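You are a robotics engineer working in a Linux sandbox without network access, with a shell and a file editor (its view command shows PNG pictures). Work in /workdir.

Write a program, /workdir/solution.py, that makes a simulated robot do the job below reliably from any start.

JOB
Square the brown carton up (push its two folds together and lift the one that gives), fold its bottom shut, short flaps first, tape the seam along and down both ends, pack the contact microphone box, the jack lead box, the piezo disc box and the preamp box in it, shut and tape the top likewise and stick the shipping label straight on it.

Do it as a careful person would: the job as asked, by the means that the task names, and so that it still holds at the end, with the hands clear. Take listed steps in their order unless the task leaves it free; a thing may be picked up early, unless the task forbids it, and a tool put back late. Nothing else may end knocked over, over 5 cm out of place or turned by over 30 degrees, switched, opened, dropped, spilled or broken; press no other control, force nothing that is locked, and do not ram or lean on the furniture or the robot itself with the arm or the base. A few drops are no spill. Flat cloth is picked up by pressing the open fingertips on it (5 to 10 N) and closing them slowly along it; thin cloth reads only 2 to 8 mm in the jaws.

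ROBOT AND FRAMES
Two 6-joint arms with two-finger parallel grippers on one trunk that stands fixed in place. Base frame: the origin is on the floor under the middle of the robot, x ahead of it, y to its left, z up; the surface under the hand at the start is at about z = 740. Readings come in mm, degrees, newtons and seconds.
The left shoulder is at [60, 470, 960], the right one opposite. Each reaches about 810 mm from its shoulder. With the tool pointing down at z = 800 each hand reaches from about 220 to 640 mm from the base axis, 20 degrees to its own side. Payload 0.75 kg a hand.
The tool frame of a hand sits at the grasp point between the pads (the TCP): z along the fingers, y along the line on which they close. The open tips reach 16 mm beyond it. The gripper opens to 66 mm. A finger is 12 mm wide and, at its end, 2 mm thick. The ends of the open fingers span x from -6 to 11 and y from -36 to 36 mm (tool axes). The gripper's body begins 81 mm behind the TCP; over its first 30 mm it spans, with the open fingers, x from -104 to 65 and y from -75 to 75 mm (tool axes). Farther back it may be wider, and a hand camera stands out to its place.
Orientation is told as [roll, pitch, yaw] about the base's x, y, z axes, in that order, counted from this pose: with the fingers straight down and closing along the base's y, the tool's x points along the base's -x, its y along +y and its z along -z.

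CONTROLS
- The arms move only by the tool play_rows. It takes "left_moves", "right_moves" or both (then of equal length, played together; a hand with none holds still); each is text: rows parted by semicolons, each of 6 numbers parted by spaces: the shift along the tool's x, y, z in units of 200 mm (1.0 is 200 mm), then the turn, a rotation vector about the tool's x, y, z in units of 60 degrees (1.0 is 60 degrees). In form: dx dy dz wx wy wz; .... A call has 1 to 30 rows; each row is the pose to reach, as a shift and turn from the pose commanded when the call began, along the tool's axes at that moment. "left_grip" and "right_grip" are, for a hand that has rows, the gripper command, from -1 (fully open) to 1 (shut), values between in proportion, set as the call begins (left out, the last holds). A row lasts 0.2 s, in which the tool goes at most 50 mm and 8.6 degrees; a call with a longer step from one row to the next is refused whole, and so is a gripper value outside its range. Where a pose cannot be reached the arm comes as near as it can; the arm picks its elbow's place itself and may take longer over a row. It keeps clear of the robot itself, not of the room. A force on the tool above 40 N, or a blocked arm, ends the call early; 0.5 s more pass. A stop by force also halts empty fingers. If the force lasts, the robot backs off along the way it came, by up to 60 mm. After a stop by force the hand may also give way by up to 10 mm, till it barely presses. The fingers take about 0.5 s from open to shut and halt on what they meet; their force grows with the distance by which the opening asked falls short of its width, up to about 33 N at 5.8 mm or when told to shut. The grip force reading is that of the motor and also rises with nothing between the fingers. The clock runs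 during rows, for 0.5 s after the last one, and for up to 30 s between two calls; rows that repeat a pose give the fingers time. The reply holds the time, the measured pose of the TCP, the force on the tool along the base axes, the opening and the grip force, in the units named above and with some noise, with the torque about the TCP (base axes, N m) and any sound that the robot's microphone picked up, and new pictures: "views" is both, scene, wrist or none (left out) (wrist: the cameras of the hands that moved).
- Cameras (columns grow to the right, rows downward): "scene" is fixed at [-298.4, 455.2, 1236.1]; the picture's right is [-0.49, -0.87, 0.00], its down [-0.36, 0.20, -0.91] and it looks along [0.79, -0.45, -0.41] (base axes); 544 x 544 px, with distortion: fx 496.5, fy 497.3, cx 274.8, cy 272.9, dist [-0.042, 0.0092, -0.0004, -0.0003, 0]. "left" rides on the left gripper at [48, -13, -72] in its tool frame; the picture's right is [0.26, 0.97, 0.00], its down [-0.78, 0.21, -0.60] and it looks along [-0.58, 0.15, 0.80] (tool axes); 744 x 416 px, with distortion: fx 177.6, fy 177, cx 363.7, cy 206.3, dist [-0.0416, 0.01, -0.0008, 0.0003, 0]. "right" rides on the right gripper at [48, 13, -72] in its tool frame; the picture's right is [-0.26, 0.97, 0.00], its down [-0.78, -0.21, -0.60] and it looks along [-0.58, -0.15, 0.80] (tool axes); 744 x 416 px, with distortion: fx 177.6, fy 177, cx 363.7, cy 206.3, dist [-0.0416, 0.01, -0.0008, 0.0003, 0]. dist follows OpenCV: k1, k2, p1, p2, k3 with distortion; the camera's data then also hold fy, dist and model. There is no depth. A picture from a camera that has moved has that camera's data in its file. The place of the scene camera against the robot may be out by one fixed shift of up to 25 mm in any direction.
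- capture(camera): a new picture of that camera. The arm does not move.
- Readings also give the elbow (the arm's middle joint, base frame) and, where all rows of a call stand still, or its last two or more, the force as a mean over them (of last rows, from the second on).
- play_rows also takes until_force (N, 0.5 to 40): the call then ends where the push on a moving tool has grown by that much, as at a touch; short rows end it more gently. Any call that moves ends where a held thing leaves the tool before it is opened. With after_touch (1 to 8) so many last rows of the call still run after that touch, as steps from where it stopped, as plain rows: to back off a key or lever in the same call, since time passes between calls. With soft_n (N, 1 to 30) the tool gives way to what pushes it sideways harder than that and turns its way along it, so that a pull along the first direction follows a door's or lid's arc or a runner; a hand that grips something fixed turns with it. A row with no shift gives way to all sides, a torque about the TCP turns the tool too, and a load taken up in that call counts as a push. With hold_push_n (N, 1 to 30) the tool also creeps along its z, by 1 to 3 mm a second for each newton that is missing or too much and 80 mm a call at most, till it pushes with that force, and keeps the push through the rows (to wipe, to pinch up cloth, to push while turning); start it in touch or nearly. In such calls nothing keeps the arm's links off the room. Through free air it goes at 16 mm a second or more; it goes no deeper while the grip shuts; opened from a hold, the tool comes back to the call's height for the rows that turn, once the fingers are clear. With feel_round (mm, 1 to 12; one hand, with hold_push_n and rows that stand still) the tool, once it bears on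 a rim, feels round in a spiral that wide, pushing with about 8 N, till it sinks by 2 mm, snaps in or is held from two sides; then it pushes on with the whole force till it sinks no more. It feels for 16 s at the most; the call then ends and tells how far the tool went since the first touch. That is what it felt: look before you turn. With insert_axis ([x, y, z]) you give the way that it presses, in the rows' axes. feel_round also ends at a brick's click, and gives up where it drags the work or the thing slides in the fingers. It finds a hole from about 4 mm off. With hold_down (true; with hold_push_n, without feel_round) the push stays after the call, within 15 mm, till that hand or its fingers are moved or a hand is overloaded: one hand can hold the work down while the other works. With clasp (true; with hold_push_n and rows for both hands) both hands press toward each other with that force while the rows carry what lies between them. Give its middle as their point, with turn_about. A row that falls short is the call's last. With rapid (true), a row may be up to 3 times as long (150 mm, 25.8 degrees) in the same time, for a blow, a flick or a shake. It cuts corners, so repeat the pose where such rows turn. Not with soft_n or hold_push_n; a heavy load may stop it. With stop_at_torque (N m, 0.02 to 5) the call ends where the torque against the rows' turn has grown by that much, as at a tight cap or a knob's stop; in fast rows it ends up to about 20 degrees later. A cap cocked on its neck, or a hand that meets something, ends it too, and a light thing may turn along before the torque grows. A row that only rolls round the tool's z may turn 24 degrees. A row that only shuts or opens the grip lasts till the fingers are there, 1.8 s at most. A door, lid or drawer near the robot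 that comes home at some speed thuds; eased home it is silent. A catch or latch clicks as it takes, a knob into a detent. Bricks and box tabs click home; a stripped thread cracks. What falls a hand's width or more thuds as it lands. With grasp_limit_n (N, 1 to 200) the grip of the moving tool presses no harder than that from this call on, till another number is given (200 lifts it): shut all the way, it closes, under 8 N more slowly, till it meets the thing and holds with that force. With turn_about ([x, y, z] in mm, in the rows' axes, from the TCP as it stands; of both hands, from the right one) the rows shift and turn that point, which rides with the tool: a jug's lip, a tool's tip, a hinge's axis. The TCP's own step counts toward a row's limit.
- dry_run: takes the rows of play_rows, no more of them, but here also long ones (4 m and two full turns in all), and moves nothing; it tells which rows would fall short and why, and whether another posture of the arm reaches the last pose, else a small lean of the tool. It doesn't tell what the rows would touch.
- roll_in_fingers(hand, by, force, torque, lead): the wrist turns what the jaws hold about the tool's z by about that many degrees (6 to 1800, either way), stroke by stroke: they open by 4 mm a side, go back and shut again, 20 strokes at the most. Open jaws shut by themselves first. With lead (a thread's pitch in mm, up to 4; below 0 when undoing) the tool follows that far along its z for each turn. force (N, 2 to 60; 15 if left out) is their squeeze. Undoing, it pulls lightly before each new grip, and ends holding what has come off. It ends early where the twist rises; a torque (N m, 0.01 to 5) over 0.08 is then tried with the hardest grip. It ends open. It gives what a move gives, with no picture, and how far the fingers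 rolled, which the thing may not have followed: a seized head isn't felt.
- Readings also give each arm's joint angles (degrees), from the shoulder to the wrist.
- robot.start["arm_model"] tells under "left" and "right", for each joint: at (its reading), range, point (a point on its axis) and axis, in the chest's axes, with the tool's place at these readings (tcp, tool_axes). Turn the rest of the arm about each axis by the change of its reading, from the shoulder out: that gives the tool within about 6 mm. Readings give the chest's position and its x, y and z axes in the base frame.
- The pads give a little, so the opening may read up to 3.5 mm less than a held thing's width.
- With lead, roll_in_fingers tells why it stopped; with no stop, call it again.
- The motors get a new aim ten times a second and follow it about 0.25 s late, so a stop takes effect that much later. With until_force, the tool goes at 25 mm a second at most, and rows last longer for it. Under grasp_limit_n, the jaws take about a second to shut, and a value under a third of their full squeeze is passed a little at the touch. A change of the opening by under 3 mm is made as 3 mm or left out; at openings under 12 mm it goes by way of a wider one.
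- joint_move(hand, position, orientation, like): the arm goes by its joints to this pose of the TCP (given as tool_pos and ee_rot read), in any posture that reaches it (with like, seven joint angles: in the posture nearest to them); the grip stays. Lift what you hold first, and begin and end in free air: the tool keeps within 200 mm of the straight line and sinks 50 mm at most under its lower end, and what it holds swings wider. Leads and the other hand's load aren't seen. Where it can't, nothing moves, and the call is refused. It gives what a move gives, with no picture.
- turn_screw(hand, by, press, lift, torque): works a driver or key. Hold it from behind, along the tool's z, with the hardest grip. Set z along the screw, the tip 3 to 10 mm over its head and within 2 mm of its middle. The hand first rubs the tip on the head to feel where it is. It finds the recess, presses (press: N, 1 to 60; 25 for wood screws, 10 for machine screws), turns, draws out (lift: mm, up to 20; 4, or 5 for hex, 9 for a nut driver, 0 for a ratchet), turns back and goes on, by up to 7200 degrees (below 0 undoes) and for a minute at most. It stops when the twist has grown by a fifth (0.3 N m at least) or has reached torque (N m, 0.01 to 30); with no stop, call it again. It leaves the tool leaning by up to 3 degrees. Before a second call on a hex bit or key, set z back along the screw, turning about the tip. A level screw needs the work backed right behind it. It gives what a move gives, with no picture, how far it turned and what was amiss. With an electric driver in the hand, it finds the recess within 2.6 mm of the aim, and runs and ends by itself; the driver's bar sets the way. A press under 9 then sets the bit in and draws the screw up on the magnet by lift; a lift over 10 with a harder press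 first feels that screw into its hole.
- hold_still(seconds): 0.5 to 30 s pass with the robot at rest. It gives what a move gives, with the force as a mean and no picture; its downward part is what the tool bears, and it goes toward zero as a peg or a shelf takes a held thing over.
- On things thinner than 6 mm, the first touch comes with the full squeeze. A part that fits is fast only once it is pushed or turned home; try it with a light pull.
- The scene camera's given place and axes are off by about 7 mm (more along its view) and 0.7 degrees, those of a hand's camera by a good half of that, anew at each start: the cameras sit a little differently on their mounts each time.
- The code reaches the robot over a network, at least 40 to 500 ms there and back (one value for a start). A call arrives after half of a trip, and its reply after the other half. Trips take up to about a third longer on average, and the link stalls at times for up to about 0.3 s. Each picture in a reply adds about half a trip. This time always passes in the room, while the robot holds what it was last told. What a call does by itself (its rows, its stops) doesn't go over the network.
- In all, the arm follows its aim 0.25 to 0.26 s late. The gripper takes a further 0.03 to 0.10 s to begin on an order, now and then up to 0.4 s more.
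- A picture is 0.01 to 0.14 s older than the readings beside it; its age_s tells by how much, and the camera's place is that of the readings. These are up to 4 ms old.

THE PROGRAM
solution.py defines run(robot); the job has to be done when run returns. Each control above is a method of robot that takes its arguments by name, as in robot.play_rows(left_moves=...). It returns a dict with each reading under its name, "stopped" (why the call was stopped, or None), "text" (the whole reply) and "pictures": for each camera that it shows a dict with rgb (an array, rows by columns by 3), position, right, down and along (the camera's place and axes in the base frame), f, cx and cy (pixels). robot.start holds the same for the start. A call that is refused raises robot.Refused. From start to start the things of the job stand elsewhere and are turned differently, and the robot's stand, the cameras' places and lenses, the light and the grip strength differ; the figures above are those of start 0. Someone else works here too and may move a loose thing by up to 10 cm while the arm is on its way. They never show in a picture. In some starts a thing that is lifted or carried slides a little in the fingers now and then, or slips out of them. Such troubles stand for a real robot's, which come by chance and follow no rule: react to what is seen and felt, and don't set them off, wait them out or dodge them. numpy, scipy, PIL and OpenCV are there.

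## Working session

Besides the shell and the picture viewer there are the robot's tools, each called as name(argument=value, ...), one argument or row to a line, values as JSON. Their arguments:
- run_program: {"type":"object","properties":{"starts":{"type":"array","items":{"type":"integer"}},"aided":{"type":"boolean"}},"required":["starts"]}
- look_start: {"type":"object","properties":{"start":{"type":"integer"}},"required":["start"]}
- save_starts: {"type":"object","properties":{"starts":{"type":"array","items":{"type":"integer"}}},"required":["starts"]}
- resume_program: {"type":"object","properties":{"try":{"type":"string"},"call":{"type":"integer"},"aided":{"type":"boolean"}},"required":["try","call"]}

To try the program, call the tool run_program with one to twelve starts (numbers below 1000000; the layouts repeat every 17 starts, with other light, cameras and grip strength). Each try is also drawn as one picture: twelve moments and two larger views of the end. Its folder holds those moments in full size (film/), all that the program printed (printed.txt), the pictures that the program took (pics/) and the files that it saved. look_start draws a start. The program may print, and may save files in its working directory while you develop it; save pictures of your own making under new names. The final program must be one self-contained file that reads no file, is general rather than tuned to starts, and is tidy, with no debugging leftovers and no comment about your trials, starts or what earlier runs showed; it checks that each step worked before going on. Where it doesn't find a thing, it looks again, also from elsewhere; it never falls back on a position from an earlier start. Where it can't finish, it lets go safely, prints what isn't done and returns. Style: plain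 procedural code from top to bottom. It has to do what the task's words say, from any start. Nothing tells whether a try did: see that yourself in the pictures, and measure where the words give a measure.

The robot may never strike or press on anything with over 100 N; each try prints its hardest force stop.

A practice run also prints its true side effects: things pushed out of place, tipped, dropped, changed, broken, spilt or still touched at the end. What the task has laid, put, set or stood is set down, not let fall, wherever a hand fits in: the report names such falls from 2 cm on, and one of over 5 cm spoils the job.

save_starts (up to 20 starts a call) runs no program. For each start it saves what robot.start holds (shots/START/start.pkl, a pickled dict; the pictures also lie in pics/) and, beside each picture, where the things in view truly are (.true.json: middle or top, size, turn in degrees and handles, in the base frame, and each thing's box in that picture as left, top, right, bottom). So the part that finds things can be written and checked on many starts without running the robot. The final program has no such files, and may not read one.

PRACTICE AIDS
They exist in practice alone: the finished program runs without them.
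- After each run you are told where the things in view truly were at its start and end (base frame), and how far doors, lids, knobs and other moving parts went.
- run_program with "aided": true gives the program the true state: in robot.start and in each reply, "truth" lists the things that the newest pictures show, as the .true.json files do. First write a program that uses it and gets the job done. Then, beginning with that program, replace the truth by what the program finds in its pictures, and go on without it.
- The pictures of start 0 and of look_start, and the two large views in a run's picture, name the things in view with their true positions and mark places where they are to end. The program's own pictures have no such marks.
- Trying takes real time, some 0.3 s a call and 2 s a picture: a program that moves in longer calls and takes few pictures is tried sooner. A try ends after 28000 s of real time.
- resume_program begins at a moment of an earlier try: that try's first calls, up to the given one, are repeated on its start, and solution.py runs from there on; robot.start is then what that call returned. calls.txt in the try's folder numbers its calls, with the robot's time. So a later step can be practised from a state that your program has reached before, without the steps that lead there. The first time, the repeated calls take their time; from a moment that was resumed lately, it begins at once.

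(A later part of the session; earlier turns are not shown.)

View /workdir/v/scene_0.png

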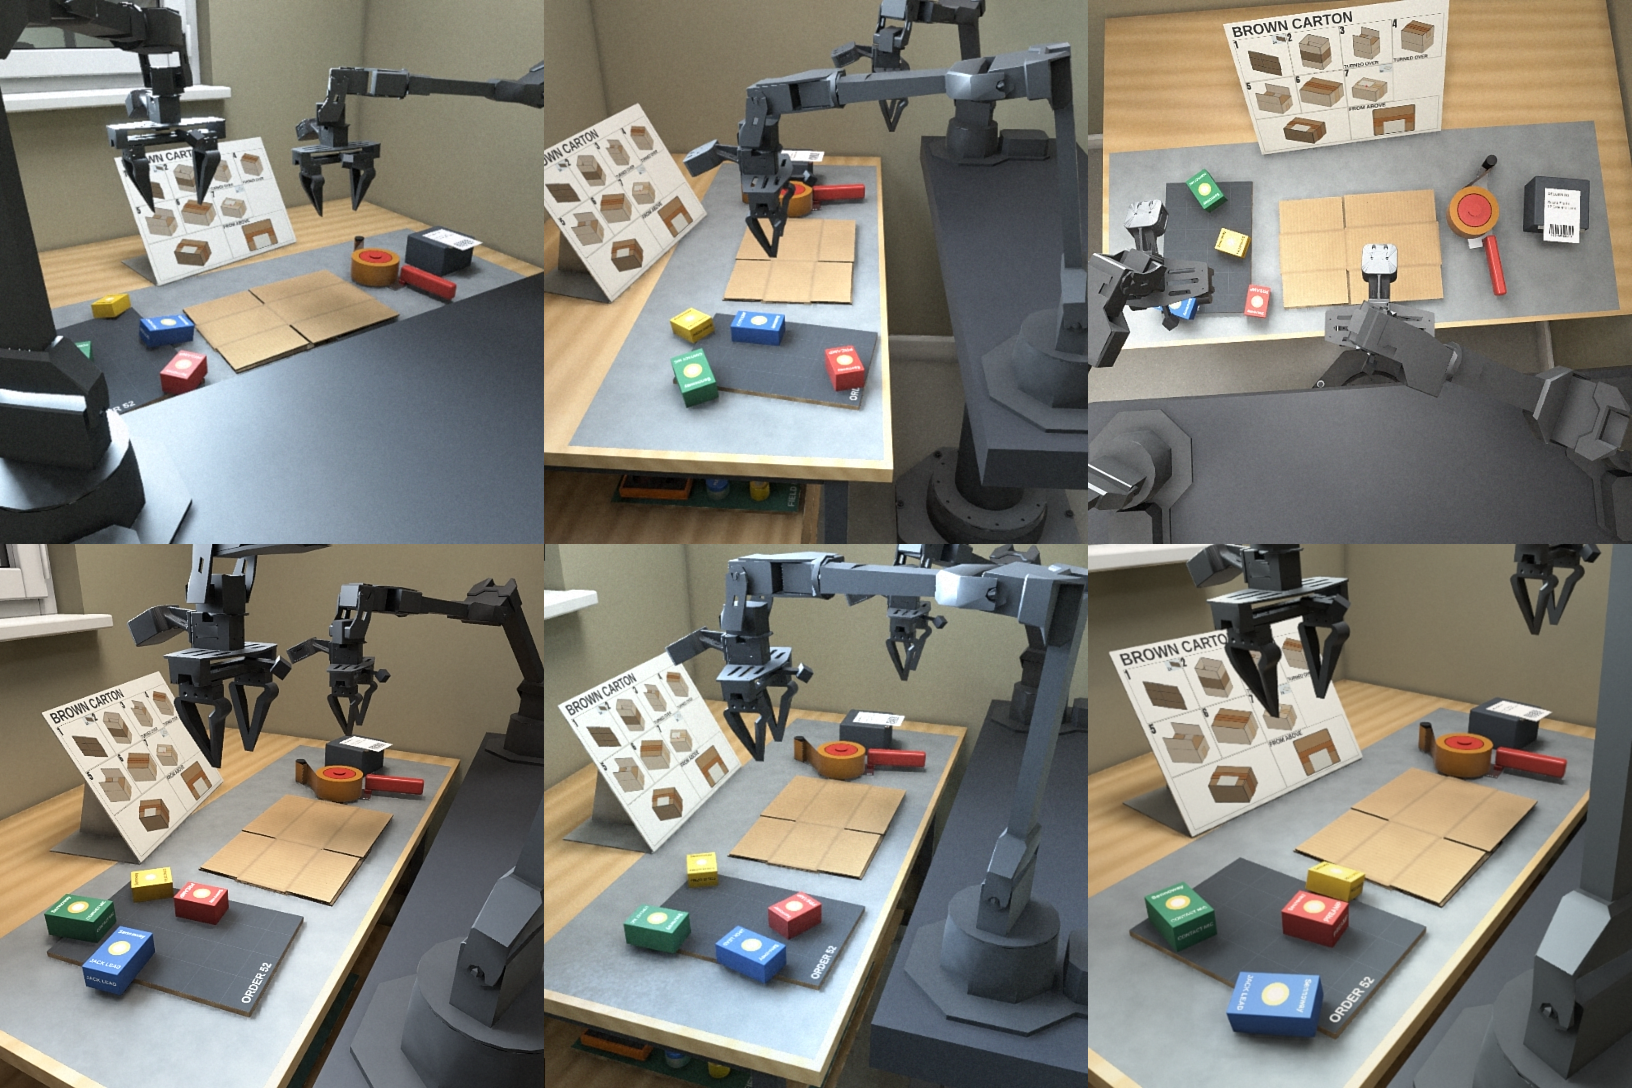

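View /workdir/v/scene_6.png

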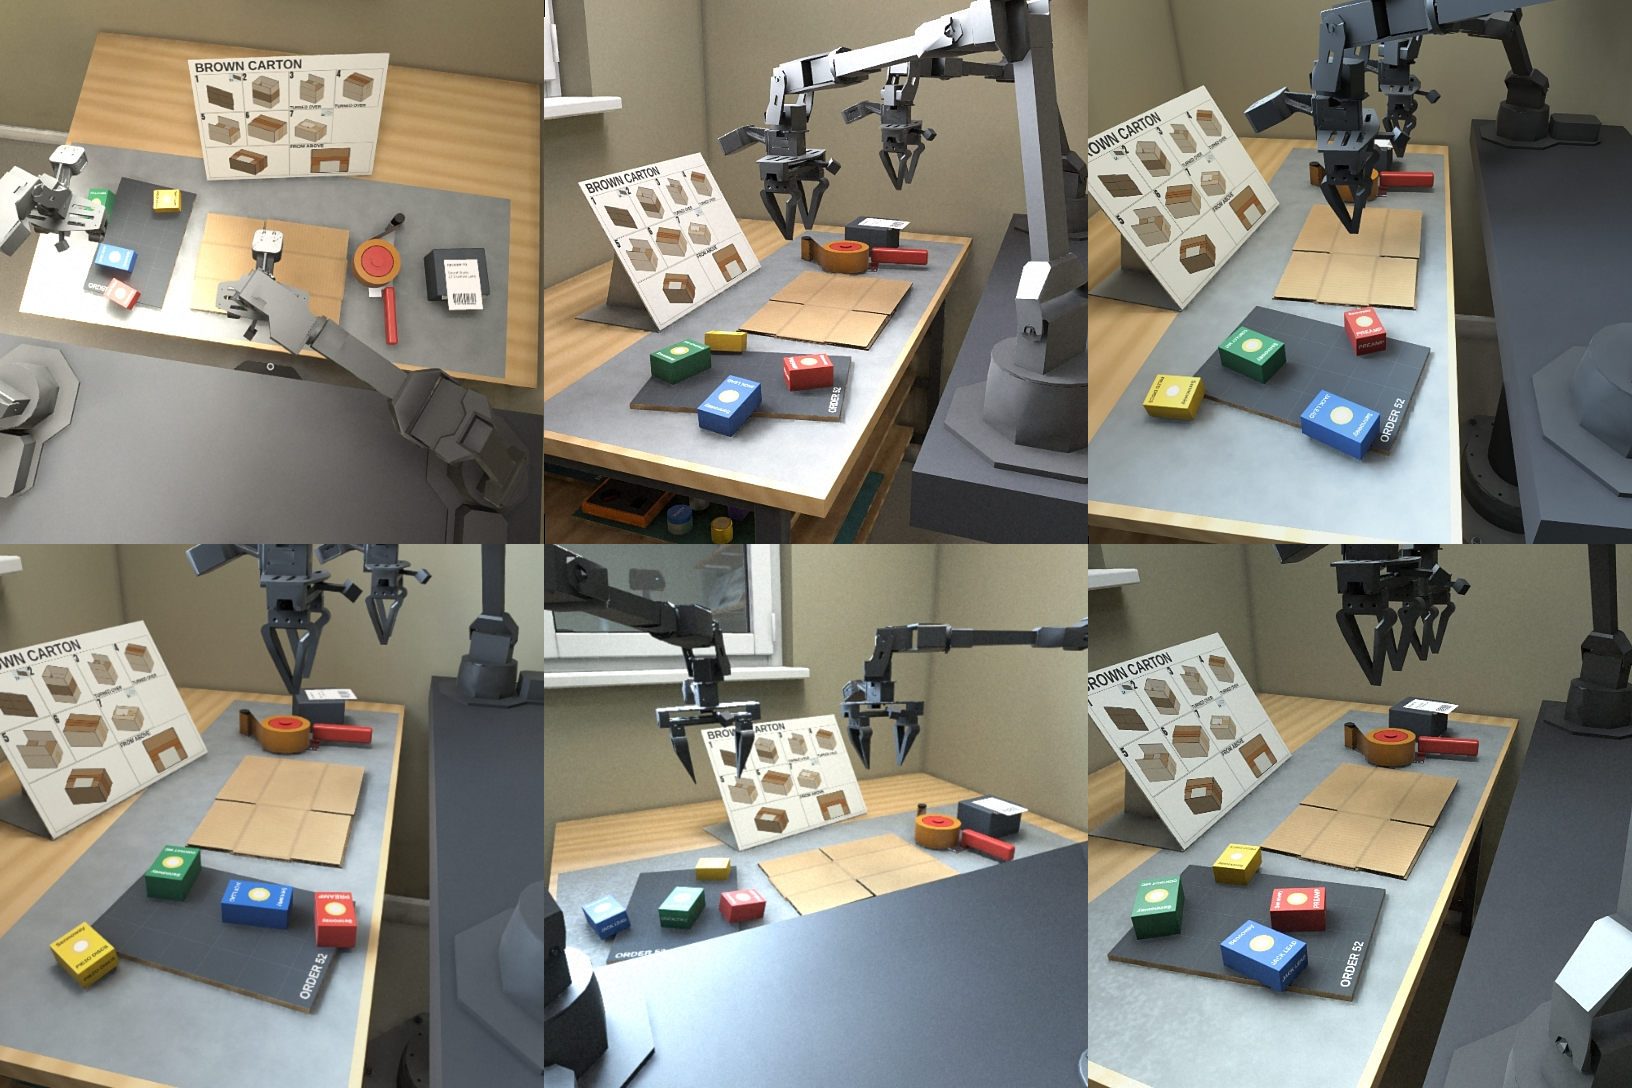

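View /workdir/v/scene_12.png

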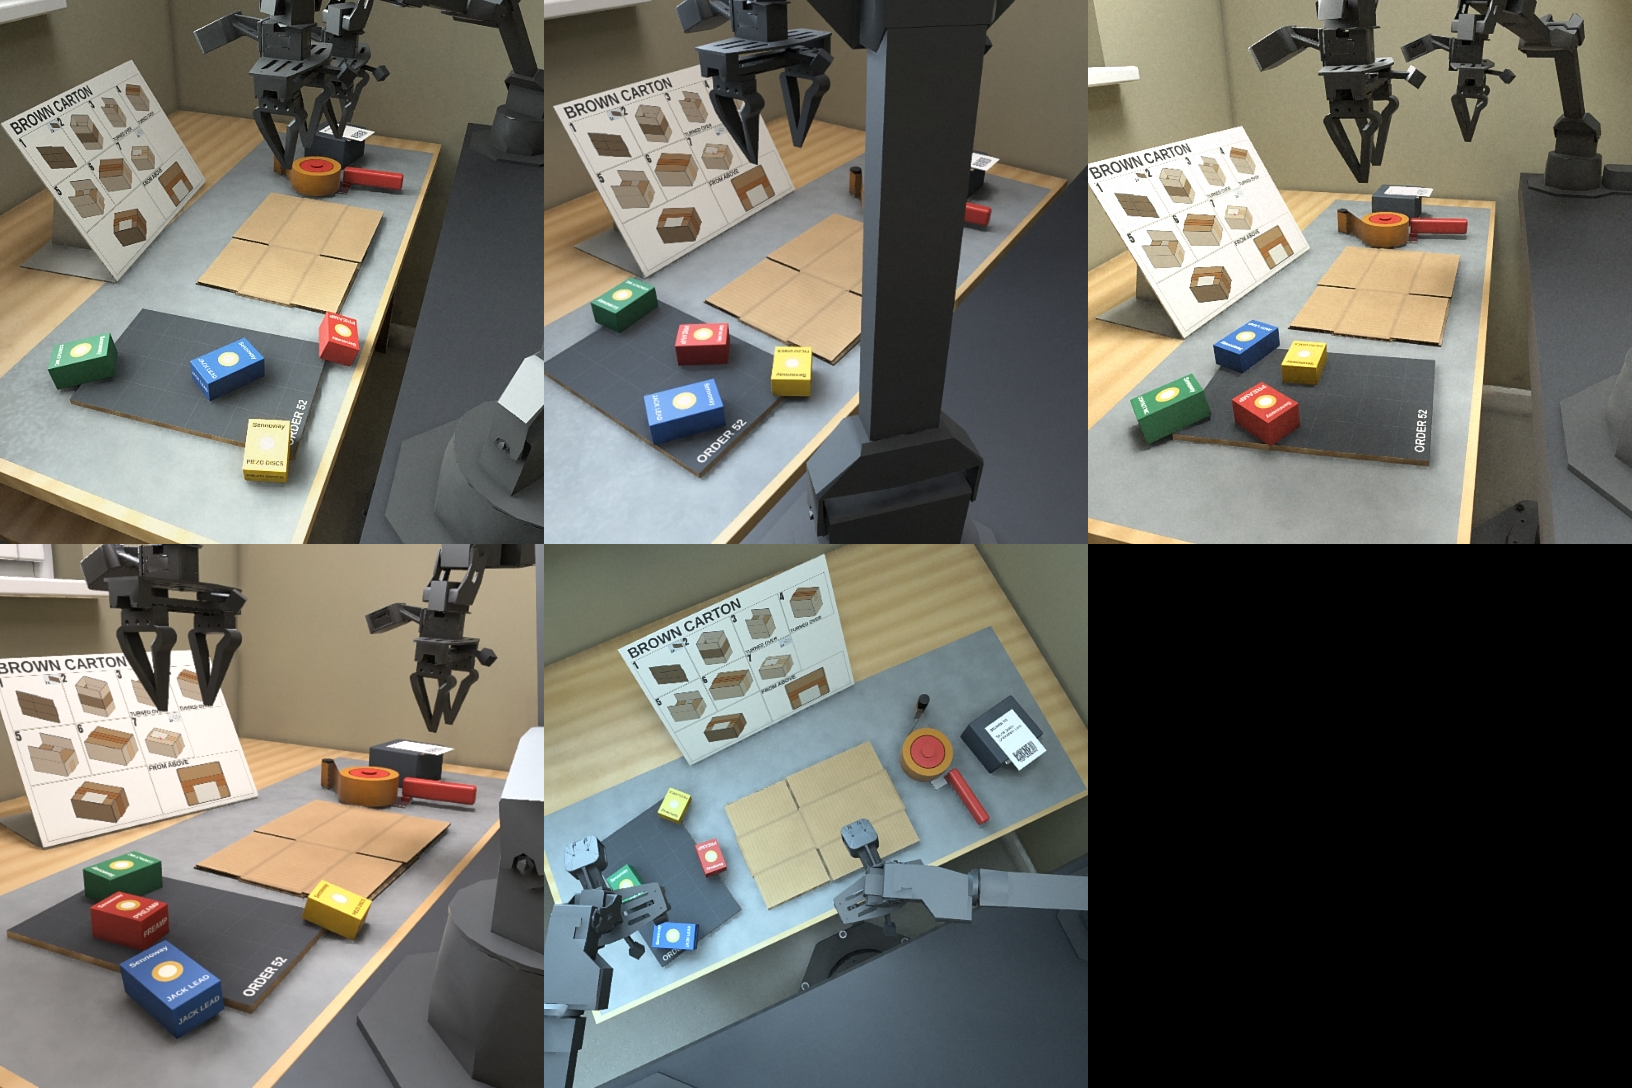

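```bash
cd /workdir && python3 -c "
from PIL import Image
a=Image.open('shots/2/pics/000_scene.png').crop((125,0,375,165)).resize((1000,660),Image.LANCZOS)
b=Image.open('shots/2/pics/000_scene.png').crop((345,140,520,305)).resize((700,660),Image.LANCZOS)
c=Image.open('shots/15/pics/000_scene.png').crop((0,95,270,310)).resize((850,677),Image.LANCZOS)
d=Image.open('shots/15/pics/000_scene.png').crop((310,180,490,280)).resize((850,472),Image.LANCZOS)
im=Image.new('RGB',(1700,1340)); im.paste(a,(0,0)); im.paste(b,(1000,0)); im.paste(c,(0,660)); im.paste(d,(850,660)); im.save('v/z.png')
"
```

```text
(no output)
```

View /workdir/v/z.png

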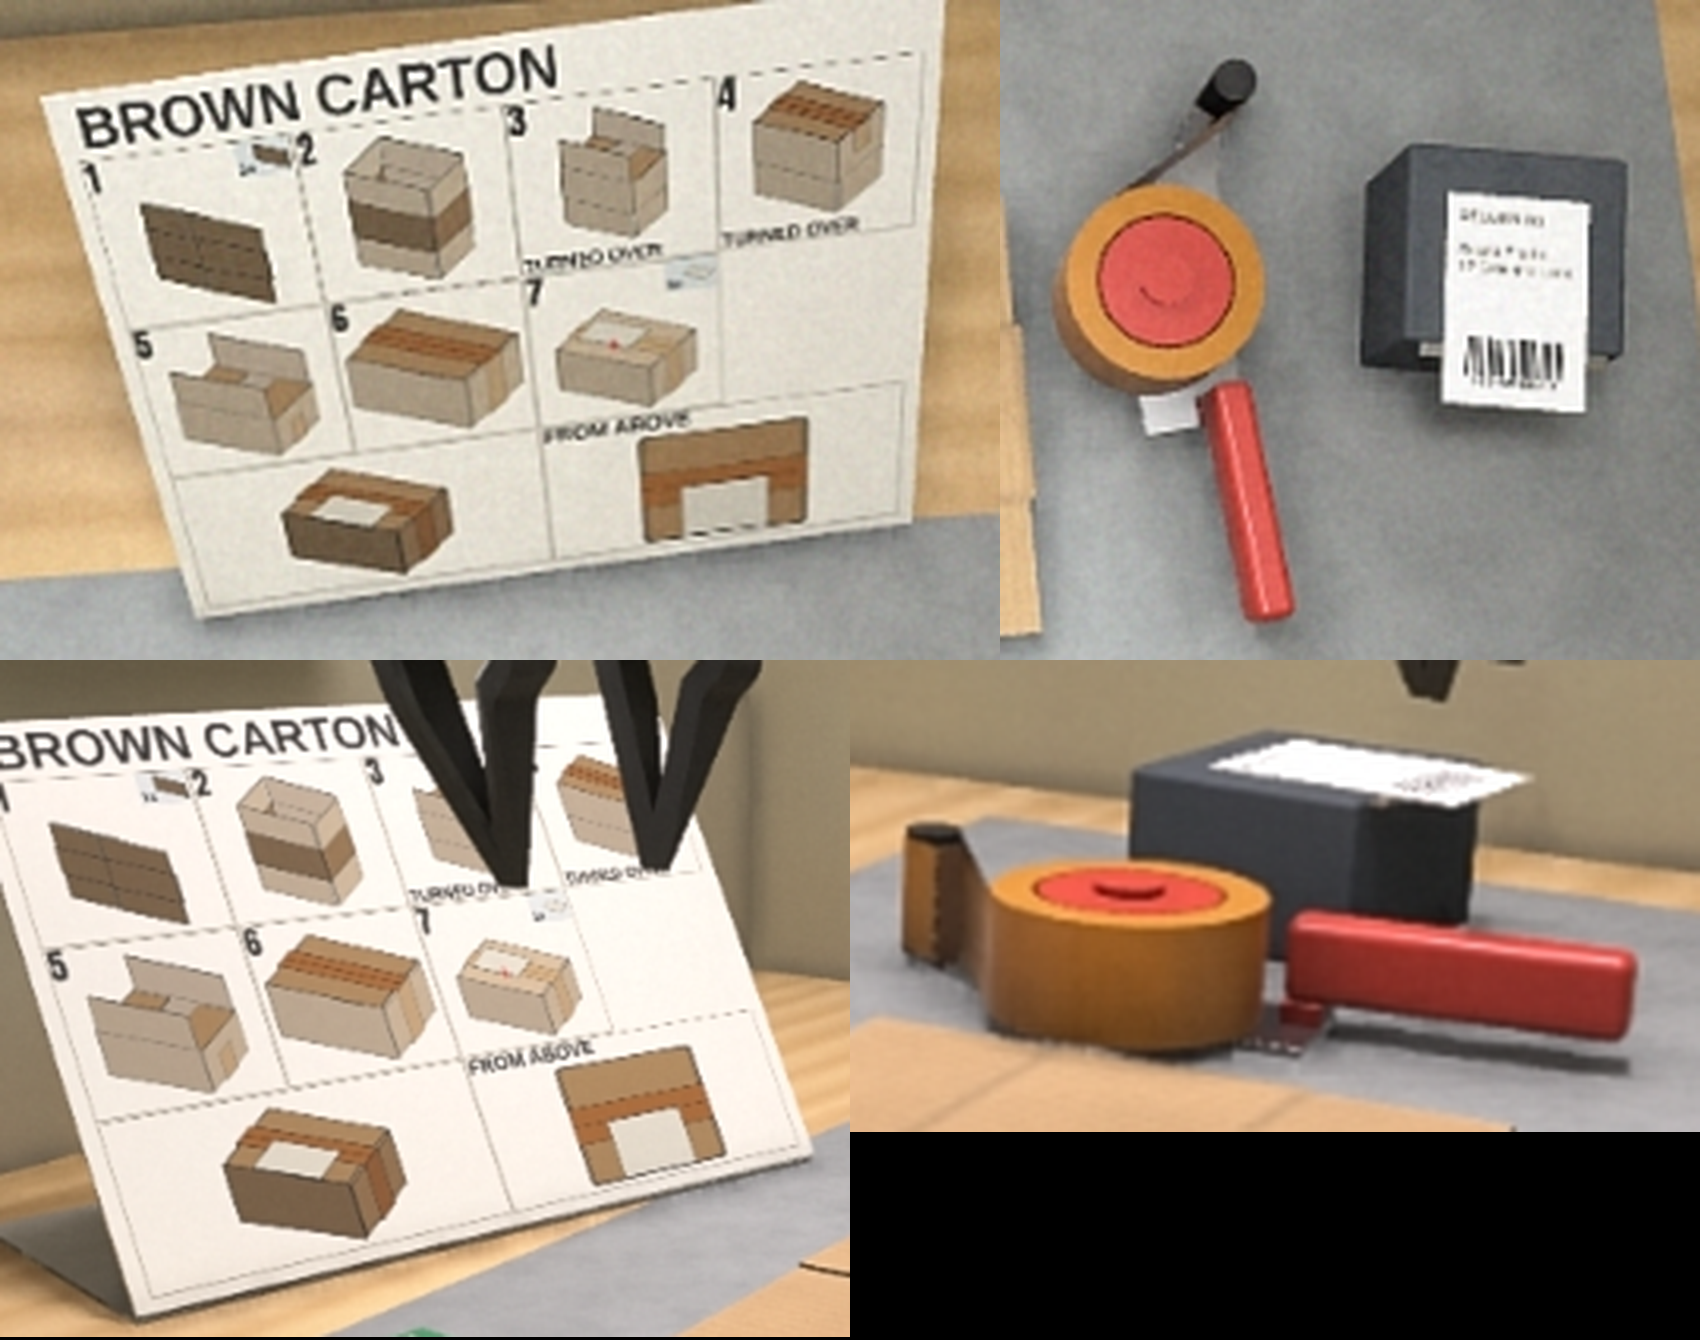

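```bash
mkdir -p /workdir/dev && cd /workdir && cat > dev/base.py <<'EOF'
import time
import numpy as np
import cv2
from scipy.spatial.transform import Rotation as Rot, Slerp
from scipy.optimize import least_squares

R0 = np.diag([-1.0, 1.0, -1.0])
HANDS = ("left", "right")
S = {}

def rpy(r, p, y):
    return Rot.from_euler("xyz", [r, p, y], degrees=True).as_matrix() @ R0

def to_rpy(R):
    return Rot.from_matrix(R @ R0).as_euler("xyz", degrees=True)

def V(*a):
    return np.array(a, float)

def read(h, rep=None):
    rep = rep or S["last"]
    return np.array(rep[h + "_tool_pos"], float), rpy(*rep[h + "_ee_rot"])

def begin(robot):
    S["robot"] = robot
    S["last"] = robot.start
    S["cmd"] = {h: read(h) for h in HANDS}

def row(h, p, R):
    p0, Rc = S["cmd"][h]
    d = Rc.T @ (p - p0) / 200.0
    w = Rot.from_matrix(Rc.T @ R).as_rotvec(degrees=True) / 60.0
    return " ".join("%.5f" % v for v in (*d, *w))

def play(paths, grips=None, **kw):
    args = dict(kw)
    for h, path in paths.items():
        args[h + "_moves"] = ";".join(row(h, p, R) for p, R in path)
    for h, g in (grips or {}).items():
        args[h + "_grip"] = g
    rep = S["robot"].play_rows(**args)
    S["last"] = rep
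    for h, path in paths.items():
        S["cmd"][h] = path[-1]
    return rep

def line(a, b, n):
    sl = Slerp([0, 1], Rot.from_matrix([a[1], b[1]]))
    return [(a[0] + (b[0] - a[0]) * t, sl(t).as_matrix()) for t in np.arange(1, n + 1) / n]

def steps(a, b, mm, deg):
    ang = np.degrees(Rot.from_matrix(a[1].T @ b[1]).magnitude())
    return max(1, int(np.ceil(max(np.linalg.norm(b[0] - a[0]) / mm, ang / deg))))

def move(goals, mm=35, deg=8, grips=None, **kw):
    n = max(steps(S["cmd"][h], g, mm, deg) for h, g in goals.items())
    paths = {h: line(S["cmd"][h], g, n) for h, g in goals.items()}
    for i in range(0, n, 30):
        k = dict(kw)
        if i + 30 < n:
            k.pop("views", None)
        rep = play({h: p[i:i + 30] for h, p in paths.items()}, grips, **k)
        if rep["stopped"]:
            break
    return rep

def show(tag=""):
    r = S["last"]
    print(tag, "t=%.1f" % r["time_s"], "stopped:", r["stopped"])
    for h in HANDS:
        p, R = read(h)
        c, Rc = S["cmd"][h]
        print("  ", h, p, r[h + "_ee_rot"], "off", np.round(p - c, 1), np.round(Rot.from_matrix(R @ Rc.T).as_rotvec(degrees=True), 1), "F", r[h + "_ft_force"], "w", r[h + "_grip_width"], "q", r[h + "_joint angles"])
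EOF
cat > dev/e1.py <<'EOF'
def run(robot):
    import os, sys
    print(os.getcwd(), os.listdir('.'), os.path.exists('/workdir/dev'))
    begin(robot)
    print([k for k in dir(robot) if not k.startswith('_')])
    print(robot.start.get('truth'))
    r = robot.dry_run(right_moves="0 0 0 0 0 0; 5 0 0 0 0 0")
    print(r)
    r = move({"right": (V(480,-250,900), rpy(0,0,0)), "left": (V(560,100,950), rpy(0,-20,-20))}, views="both")
    print(r["text"]); print(r.keys())
    show()
    r = move({"right": (V(600,-250,840), rpy(0,0,0)), "left": (V(640,50,900), rpy(0,-20,-20))}, views="wrist"); show()
    r = move({"right": (V(640,-250,830), rpy(0,30,0)), "left": (V(640,0,850), rpy(0,-10,-30))}, views="wrist"); show()
    r = move({"right": (V(600,-250,900), rpy(0,0,0)), "left": (V(400,300,1000), rpy(0,0,0))}); show()
    r = move({"right": (V(600,-340,880), rpy(0,0,90))}); show()
    r = move({"right": (V(600,-320,800), rpy(0,0,90))}, views="wrist"); show()
    r = move({"right": (V(600,-340,880), rpy(0,0,90))}); show()
    r = move({"right": (V(600,-200,880), rpy(0,0,0))}); show()
    r = move({"right": (V(620,-160,880), rpy(0,0,-80))}); show()
    r = move({"right": (V(620,-170,790), rpy(0,0,-80))}, views="wrist"); show()
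    print(r["truth"])
EOF
cat > mk.sh <<'EOF'
#!/bin/bash
cd /workdir/dev && cat base.py "$@" > ../solution.py && python3 -m py_compile ../solution.py
EOF
chmod +x mk.sh; ./mk.sh e1.py
```

```text
(no output)
```

run_program(
  starts=[2],
  aided=true,
)

```text
start 2: the program ran to its end; ended at 21 s after 11 calls; force stops 0; side effects: none; picture: runs/002_start2/film.png
truly, at the start (base frame, mm): contact microphone box middle [626.0, 345.0, 767.0], turned 122.0 degrees; brown carton inside top [432.0, 85.0, 818.0], turned -90.0 degrees; jack lead box middle [378.0, 418.0, 765.0], turned 158.0 degrees; piezo disc box middle [503.0, 290.0, 763.0], turned -22.0 degrees; preamp box middle [370.0, 242.0, 762.0], turned 78.0 degrees; shipping label middle [504.0, -426.0, 815.0], turned -98.0 degrees; brown carton back bottom flap middle [388.0, -65.0, 751.0], turned to 0.0 degrees (shut 90.0, open 0.0); brown carton front bottom flap middle [388.0, 85.0, 742.0], turned to 0.0 degrees (shut 90.0, open 0.0); brown carton left bottom flap middle [392.0, 115.0, 748.0], turned to 0.0 degrees (shut 90.0, open 0.0); order board middle [503.0, 354.0, 744.0], turned -93.0 degrees; brown carton back wall middle [475.0, -65.0, 751.0], turned to 178.0 degrees (shut 90.0, open 0.0); brown carton left wall middle [475.0, 115.0, 748.0], turned to 2.0 degrees (shut 90.0, open 0.0); brown carton left top flap middle [557.0, 115.0, 748.0], turned to 0.0 degrees (shut 90.0, open 0.0); brown carton back top flap middle [561.0, -65.0, 751.0], turned to 0.0 degrees (shut 90.0, open 0.0); brown carton front top flap middle [561.0, 85.0, 742.0], turned to 0.0 degrees (shut 90.0, open 0.0); red tape gun middle [498.0, -258.0, 769.0], turned 6.0 degrees
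truly, at the end (base frame, mm): contact microphone box middle [626.0, 345.0, 767.0], turned 122.0 degrees; brown carton inside top [432.0, 85.0, 818.0], turned -90.0 degrees; jack lead box middle [378.0, 418.0, 765.0], turned 158.0 degrees; piezo disc box middle [503.0, 290.0, 763.0], turned -22.0 degrees; preamp box middle [370.0, 242.0, 762.0], turned 78.0 degrees; shipping label middle [504.0, -426.0, 815.0], turned -98.0 degrees; red tape gun middle [498.0, -258.0, 769.0], turned 6.0 degrees; brown carton back top flap middle [561.0, -65.0, 751.0], turned to 0.0 degrees (shut 90.0, open 0.0); brown carton back wall middle [475.0, -65.0, 751.0], turned to 178.0 degrees (shut 90.0, open 0.0); brown carton back bottom flap middle [388.0, -65.0, 751.0], turned to 0.0 degrees (shut 90.0, open 0.0); brown carton front top flap middle [561.0, 85.0, 742.0], turned to 0.0 degrees (shut 90.0, open 0.0); label feeder middle [530.0, -430.0, 777.0], turned -98.0 degrees; brown carton left top flap middle [557.0, 115.0, 748.0], turned to 0.0 degrees (shut 90.0, open 0.0); brown carton left wall middle [475.0, 115.0, 748.0], turned to 2.0 degrees (shut 90.0, open 0.0); brown carton front bottom flap middle [388.0, 85.0, 742.0], turned to 0.0 degrees (shut 90.0, open 0.0); carton leaflet middle [822.0, 19.0, 873.0], turned -86.0 degrees
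truly, parts that move: brown carton back bottom flap turns from 90 (shut) to 0 (open) degrees: 0 at the start, 0 to 0 on the way, 0 at the end; brown carton front bottom flap turns from 90 (shut) to 0 (open) degrees: 0 at the start, 0 to 0 on the way, 0 at the end; brown carton left bottom flap turns from 90 (shut) to 0 (open) degrees: 0 at the start, 0 to 0 on the way, 0 at the end; brown carton back wall turns from 90 (shut) to 0 (open) degrees: 178 at the start, 178 to 178 on the way, 178 at the end; brown carton left wall turns from 90 (shut) to 0 (open) degrees: 2 at the start, 2 to 2 on the way, 2 at the end; brown carton left top flap turns from 90 (shut) to 0 (open) degrees: 0 at the start, 0 to 0 on the way, 0 at the end; brown carton back top flap turns from 90 (shut) to 0 (open) degrees: 0 at the start, 0 to 0 on the way, 0 at the end; brown carton front top flap turns from 90 (shut) to 0 (open) degrees: 0 at the start, 0 to 0 on the way, 0 at the end
ntre': [378.0, 418.0, 765.0], 'size': [50.0, 84.0, 32.0], 'yaw': 158.0, 'tilt': 0, 'foot_top_z': [749.0, 781.0]}, {'name': 'piezo disc box', 'centre': [503.0, 290.0, 763.0], 'size': [48.0, 62.0, 28.0], 'yaw': -22.0, 'tilt': 0, 'foot_top_z': [749.0, 777.0]}, {'name': 'preamp box', 'centre': [370.0, 242.0, 762.0], 'size': [46.0, 66.0, 34.0], 'yaw': 78.0, 'tilt': 12, 'foot_top_z': [740.0, 785.0]}, {'name': 'shipping label', 'centre': [504.0, -426.0, 815.0], 'size': [76.0, 114.0, 0.0], 'yaw': -98.0, 'tilt': 0, 'foot_top_z': [814.0, 816.0]}, {'name': 'red tape gun', 'centre': [498.0, -258.0, 769.0], 'size': [307.0, 125.0, 58.0], 'yaw': 6.0, 'tilt': 0, 'foot_top_z': [740.0, 798.0], 'handles': [[407.0, -284.0, 769.0]]}, {'name': 'brown carton back top flap', 'centre': [561.0, -65.0, 751.0], 'handles': [[591.0, -65.0, 751.0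]], 'moves': 'turns', 'axis': [0.0, 1.0, 0.0], 'pivot': [523.0, -65.0, 751.0], 'now': 0.0, 'shut_open': [90.0, 0.0]}, {'name': 'brown carton back wall', 'centre': [475.0, -65.0, 751.0], 'moves': 'turns', 'axis': [-1.0, 0.0, 0.0], 'pivot': [475.0, -170.0, 749.0], 'now': 178.0, 'shut_open': [90.0, 0.0]}, {'name': 'brown carton back bottom flap', 'centre': [388.0, -65.0, 751.0], 'handles': [[358.0, -99.0, 751.0]], 'moves': 'turns', 'axis': [0.0, -1.0, 0.0], 'pivot': [426.0, -65.0, 751.0], 'now': 0.0, 'shut_open': [90.0, 0.0]}, {'name': 'brown carton front top flap', 'centre': [561.0, 85.0, 742.0], 'handles': [[591.0, 85.0, 742.0]], 'moves': 'turns', 'axis': [0.0, -1.0, 0.0], 'pivot': [523.0, 85.0, 742.0], 'now': 0.0, 'shut_open': [90.0, 0.0]}, {'name': 'label feeder', 'centre': [530.0, -430.0, 777.0], 'size': [120.0, 118.0, 75.0], 'yaw': -98.0, 'tilt': 0, 'foot_top_z': [740.0, 815.0]}, {'name': 'brown carton left top flap', 'centre': [557.0, 115.0, 748.0], 'handles': [[587.0, 115.0, 748.0]], 'moves': 'turns', 'axis': [0.0, 1.0, -0.03], 'pivot': [519.0, 115.0, 748.0], 'now': 0.0, 'shut_open': [90.0, 0.0]}, {'name': 'brown carton left wall', 'centre': [475.0, 115.0, 748.0], 'moves': 'turns', 'axis': [-1.0, 0.0, 0.0], 'pivot': [475.0, 40.0, 749.0], 'now': 2.0, 'shut_open': [90.0, 0.0]}, {'name': 'brown carton front bottom flap', 'centre': [388.0, 85.0, 742.0], 'handles': [[358.0, 119.0, 742.0]], 'moves': 'turns', 'axis': [0.0, 1.0, 0.0], 'pivot': [426.0, 85.0, 742.0], 'now': 0.0, 'shut_open': [90.0, 0.0]}, {'name': 'carton leaflet', 'centre': [822.0, 19.0, 873.0], 'size': [420.0, 193.0, 265.0], 'yaw': -86.0, 'tilt': 0, 'foot_top_z': [740.0, 1005.0]}]
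```

```bash
cd /workdir; ls -R runs/002_start2 | head -60; cat runs/002_start2/calls.txt | cut -c1-200; cut -c1-600 runs/002_start2/printed.txt
```

```text
runs/002_start2:
calls.txt
film
film.png
pics
printed.txt
solution.py

runs/002_start2/film:
00_0s.png
01_0s.png
02_3s.png
03_3s.png
04_8s.png
05_8s.png
06_14s.png
07_14s.png
08_19s.png
09_19s.png
10_21s.png
11_21s.png

runs/002_start2/pics:
000_left.json
000_left.png
000_right.json
000_right.png
000_scene.json
000_scene.png
002_left.json
002_left.png
002_right.json
002_right.png
002_scene.json
002_scene.png
003_left.json
003_left.png
003_right.json
003_right.png
004_left.json
004_left.png
004_right.json
004_right.png
008_right.json
008_right.png
014_right.json
014_right.png
1 0.1 s dry_run
2 2.7 s play_rows
3 4.0 s play_rows
4 4.9 s play_rows
5 8.2 s play_rows
6 11.4 s play_rows
7 12.6 s play_rows
8 13.8 s play_rows
9 16.8 s play_rows
10 19.4 s play_rows
11 20.6 s play_rows
/workdir/runs/002_start2 ['.link', 'solution.py', 'printed.txt', 'pics'] True
['Refused', 'start']
[{'name': 'contact microphone box', 'centre': [626.0, 345.0, 767.0], 'size': [52.0, 78.0, 36.0], 'yaw': 122.0, 'tilt': 0, 'foot_top_z': [749.0, 785.0]}, {'name': 'brown carton inside', 'top': [432.0, 85.0, 818.0], 'size': [198.0, 138.0], 'yaw': -90.0}, {'name': 'jack lead box', 'centre': [378.0, 418.0, 765.0], 'size': [50.0, 84.0, 32.0], 'yaw': 158.0, 'tilt': 0, 'foot_top_z': [749.0, 781.0]}, {'name': 'piezo disc box', 'centre': [503.0, 290.0, 763.0], 'size': [48.0, 62.0, 28.0], 'yaw': -22.0, 'tilt': 0, 'foot_top_z': [749.0, 777.0]}, {'name': 'preamp box', 'centre': [370.0, 242.0, 762.0], 'siz
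{'stopped': None, 'text': "right hand would fall short: row 2 (row 2: the arm would meet the robot's body; short by 600.0 mm and 0.0 degrees; no clear posture reaches the last pose from here)", 'right hand would fall short': "row 2 (row 2: the arm would meet the robot's body; short by 600.0 mm and 0.0 degrees; no clear posture reaches the last pose from here)", 'truth': [{'name': 'contact microphone box', 'centre': [626.0, 345.0, 767.0], 'size': [52.0, 78.0, 36.0], 'yaw': 122.0, 'tilt': 0, 'foot_top_z': [749.0, 785.0]}, {'name': 'brown carton inside', 'top': [432.0, 85.0, 818.0], 'size': [198.
time_s: 2.7
left_tool_pos: [559.7, 102.0, 950.1]
left_ee_rot: [-0.1, -19.5, -19.6]
left_ft_force: [-10.7, 10.1, -3.9]
left_wrist_torque: [-0.2, -0.12, -0.02]
left_grip_width: 65.9
left_gripper_force: 0.0
left_joint angles: [38.3, 46.1, 0.0, 41.3, -6.3, 74.2, 19.4]
left_elbow: [262.0, 309.8, 1125.1]
right_tool_pos: [478.4, -249.8, 902.4]
right_ee_rot: [0.4, 0.5, -0.4]
right_ft_force: [-4.2, -2.7, 1.3]
right_wrist_torque: [-0.15, 0.17, 0.02]
right_grip_width: 65.9
right_gripper_force: 0.0
right_joint angles: [27.5, 27.2, 0.0, 81.8, 0.6, 71.3, 27.6]
right_elbow: [228.8, -381.9, 1200.0]
left joints allow a turn about the tool's z of: [190.0, -150.0]
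right joints allow a turn about the tool's z of: [140.0, -200.0]
chest position: [-0.1, -0.2, 960.0]
chest axes: [[1.0, 0.0, 0.0], [0.0, 1.0, 0.0], [0.0, 0.0, 1.0]]
dict_keys(['stopped', 'text', 'time_s', 'left_tool_pos', 'left_ee_rot', 'left_ft_force', 'left_wrist_torque', 'left_grip_width', 'left_gripper_force', 'left_joint angles', 'left_elbow', 'right_tool_pos', 'right_ee_rot', 'right_ft_force', 'right_wrist_torque', 'right_grip_width', 'right_gripper_force', 'right_joint angles', 'right_elbow', "left joints allow a turn about the tool's z of", "right joints allow a turn about the tool's z of", 'chest position', 'chest axes', 'truth', 'pictures'])
 t=2.7 stopped: None
   left [559.7 102.  950.1] [-0.1, -19.5, -19.6] off [-0.3  2.   0.1] [0.1 0.5 0.4] F [-10.7, 10.1, -3.9] w 65.9 q [38.3, 46.1, 0.0, 41.3, -6.3, 74.2, 19.4]
   right [ 478.4 -249.8  902.4] [0.4, 0.5, -0.4] off [-1.6  0.2  2.4] [ 0.4  0.5 -0.4] F [-4.2, -2.7, 1.3] w 65.9 q [27.5, 27.2, 0.0, 81.8, 0.6, 71.3, 27.6]
 t=4.0 stopped: None
   left [581.3  86.2 935.6] [0.1, -19.8, -19.7] off [-58.7  36.2  35.6] [0.2 0.2 0.3] F [-4.0, 2.5, 0.9] w 65.9 q [38.3, 62.0, 0.0, 13.4, -6.3, 85.8, 18.0]
   right [ 538.5 -248.6  870. ] [0.6, 0.4, -0.2] off [-61.5   1.4  30. ] [ 0.6  0.4 -0.2] F [-10.7, -5.5, 0.3] w 65.9 q [24.6, 40.1, 0.0, 65.6, 0.7, 74.4, 24.6]
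 t=4.9 stopped: None
   left [581.8  86.2 932.5] [0.3, -19.6, -20.0] off [-58.2  86.2  82.5] [-3.8 -8.8 10.1] F [0.4, 0.1, 1.3] w 65.9 q [38.3, 62.5, 0.0, 13.0, -6.3, 86.0, 17.8]
   right [ 548.5 -248.7  866.7] [0.5, 7.7, -0.2] off [-91.5   1.3  36.7] [  0.4 -22.3  -0.4] F [-12.9, -5.3, -0.4] w 65.9 q [23.1, 48.5, 0.0, 51.1, 3.5, 87.4, 22.9]
 t=8.2 stopped: None
   left [ 275.8  346.2 1021.5] [-5.1, -8.7, 9.9] off [-124.2   46.2   21.5] [-4.3 -9.1  9.5] F [2.9, -2.3, 2.3] w 65.9 q [31.3, -27.1, 0.0, 124.0, -1.9, 73.1, 41.1]
   right [ 485.  -249.4  909.2] [0.6, -21.2, -0.3] off [-115.     0.6    9.2] [  0.5 -21.2  -0.2] F [7.5, 4.9, -1.2] w 65.9 q [31.8, 17.4, 0.0, 98.9, -14.6, 46.2, 40.5]
 t=11.4 stopped: None
   left [ 274.9  346.6 1020.9] [-5.1, -8.6, 9.9] off [-125.1   46.6   20.9] [-4.3 -9.   9.5] F [3.7, -2.7, 1.5] w 65.9 q [31.3, -27.2, 0.0, 124.2, -1.8, 73.2, 41.1]
   right [ 491.3 -339.4  890.6] [-21.3, -0.6, 89.7] off [-108.7    0.6   10.6] [  0.5 -21.3  -0.4] F [9.0, 2.8, -2.1] w 65.9 q [19.7, 13.5, 0.0, 108.9, -10.8, 37.8, -62.5]
 t=12.6 stopped: None
   left [ 274.8  346.7 1020.8] [-5.1, -8.6, 9.9] off [-125.2   46.7   20.8] [-4.3 -9.   9.5] F [2.8, -3.3, 0.7] w 65.9 q [31.3, -27.2, 0.0, 124.2, -1.8, 73.2, 41.1]
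   right [ 519.4 -320.6  822.6] [-21.9, -0.6, 89.9] off [-80.6  -0.6  22.6] [  0.6 -21.9  -0.2] F [-5.5, -2.8, 2.2] w 65.9 q [21.0, 25.9, 0.0, 104.8, -14.7, 29.4, -57.3]
 t=13.8 stopped: None
   left [ 274.7  346.8 1020.7] [-5.1, -8.5, 9.9] off [-125.3   46.8   20.7] [-4.3 -8.9  9.5] F [3.4, -2.5, 0.0] w 65.9 q [31.3, -27.2, 0.0, 124.2, -1.8, 73.3, 41.1]
   right [ 492.2 -339.1  890.3] [-21.9, -0.6, 90.2] off [-107.8    0.9   10.3] [  0.6 -21.9   0.1] F [7.2, 2.4, -2.8] w 65.9 q [19.8, 13.5, 0.0, 109.3, -11.2, 36.8, -62.5]
 t=16.8 stopped: None
   left [ 274.4  347.  1020.5] [-5.0, -8.5, 9.9] off [-125.6   47.    20.5] [-4.2 -8.9  9.5] F [3.5, -2.9, 0.2] w 65.9 q [31.3, -27.3, 0.0, 124.3, -1.8, 73.3, 41.1]
   right [ 490.5 -200.1  900.1] [0.8, -22.2, -0.1] off [-1.095e+02 -1.000e-01  2.010e+01] [  0.8 -22.2   0.1] F [-6.7, -5.6, -0.5] w 65.9 q [37.0, 23.2, 0.0, 91.9, -17.0, 47.7, 46.4]
 t=19.4 stopped: None
   left [ 274.1  347.2 1020.3] [-5.0, -8.5, 9.9] off [-125.9   47.2   20.3] [-4.2 -8.9  9.5] F [3.5, -2.2, -0.2] w 65.9 q [31.2, -27.3, 0.0, 124.3, -1.8, 73.3, 41.1]
   right [ 511.  -161.2  906.9] [22.0, -3.2, -80.7] off [-109.    -1.2   26.9] [  0.6 -22.2  -0.1] F [-8.4, -7.0, -0.8] w 65.9 q [39.2, 29.9, 0.0, 79.2, -16.5, 54.1, 127.0]
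 t=20.6 stopped: None
   left [ 274.   347.3 1020.3] [-5.0, -8.5, 9.9] off [-126.    47.3   20.3] [-4.2 -8.9  9.5] F [3.2, -1.6, 0.0] w 65.9 q [31.2, -27.3, 0.0, 124.3, -1.8, 73.3, 41.1]
   right [ 541.8 -168.9  822.2] [21.4, -3.1, -81.1] off [-78.2   1.1  32.2] [  0.5 -21.6  -0.5] F [-7.2, -5.1, 3.1] w 65.9 q [36.3, 40.8, 0.0, 77.1, -17.3, 45.4, 127.1]
[{'name': 'contact microphone box', 'centre': [626.0, 345.0, 767.0], 'size': [52.0, 78.0, 36.0], 'yaw': 122.0, 'tilt': 0, 'foot_top_z': [749.0, 785.0]}, {'name': 'brown carton inside', 'top': [432.0, 85.0, 818.0], 'size': [198.0, 138.0], 'yaw': -90.0}, {'name': 'jack lead box', 'centre': [378.0, 418.0, 765.0], 'size': [50.0, 84.0, 32.0], 'yaw': 158.0, 'tilt': 0, 'foot_top_z': [749.0, 781.0]}, {'name': 'piezo disc box', 'centre': [503.0, 290.0, 763.0], 'size': [48.0, 62.0, 28.0], 'yaw': -22.0, 'tilt': 0, 'foot_top_z': [749.0, 777.0]}, {'name': 'preamp box', 'centre': [370.0, 242.0, 762.0], 'siz
```

```bash
cd /workdir && cat > dev/mont.py <<'EOF'
import sys
from PIL import Image, ImageDraw
def mont(files, cols=2, scale=1.0, out='/workdir/v/m.png'):
    ims=[]
    for f in files:
        crop=None
        if '@' in f:
            f,c=f.split('@'); crop=tuple(int(v) for v in c.split(','))
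        im=Image.open(f).convert('RGB')
        if crop: im=im.crop(crop)
        im=im.resize((int(im.width*scale),int(im.height*scale)),Image.LANCZOS)
        ImageDraw.Draw(im).text((3,3),f.split('/')[-1],fill=(255,0,255))
        ims.append(im)
    w=max(i.width for i in ims); h=max(i.height for i in ims)
    rows=(len(ims)+cols-1)//cols
    M=Image.new('RGB',(w*min(cols,len(ims)),h*rows))
    for k,i in enumerate(ims): M.paste(i,(w*(k%cols),h*(k//cols)))
    M.save(out)
if __name__=='__main__':
    mont(sys.argv[3:],int(sys.argv[1]),float(sys.argv[2]))
EOF
cd runs/002_start2/pics; python3 ../../../dev/mont.py 2 1 002_right.png 003_right.png 004_right.png 008_right.png 014_right.png 004_left.png
```

```text
(no output)
```

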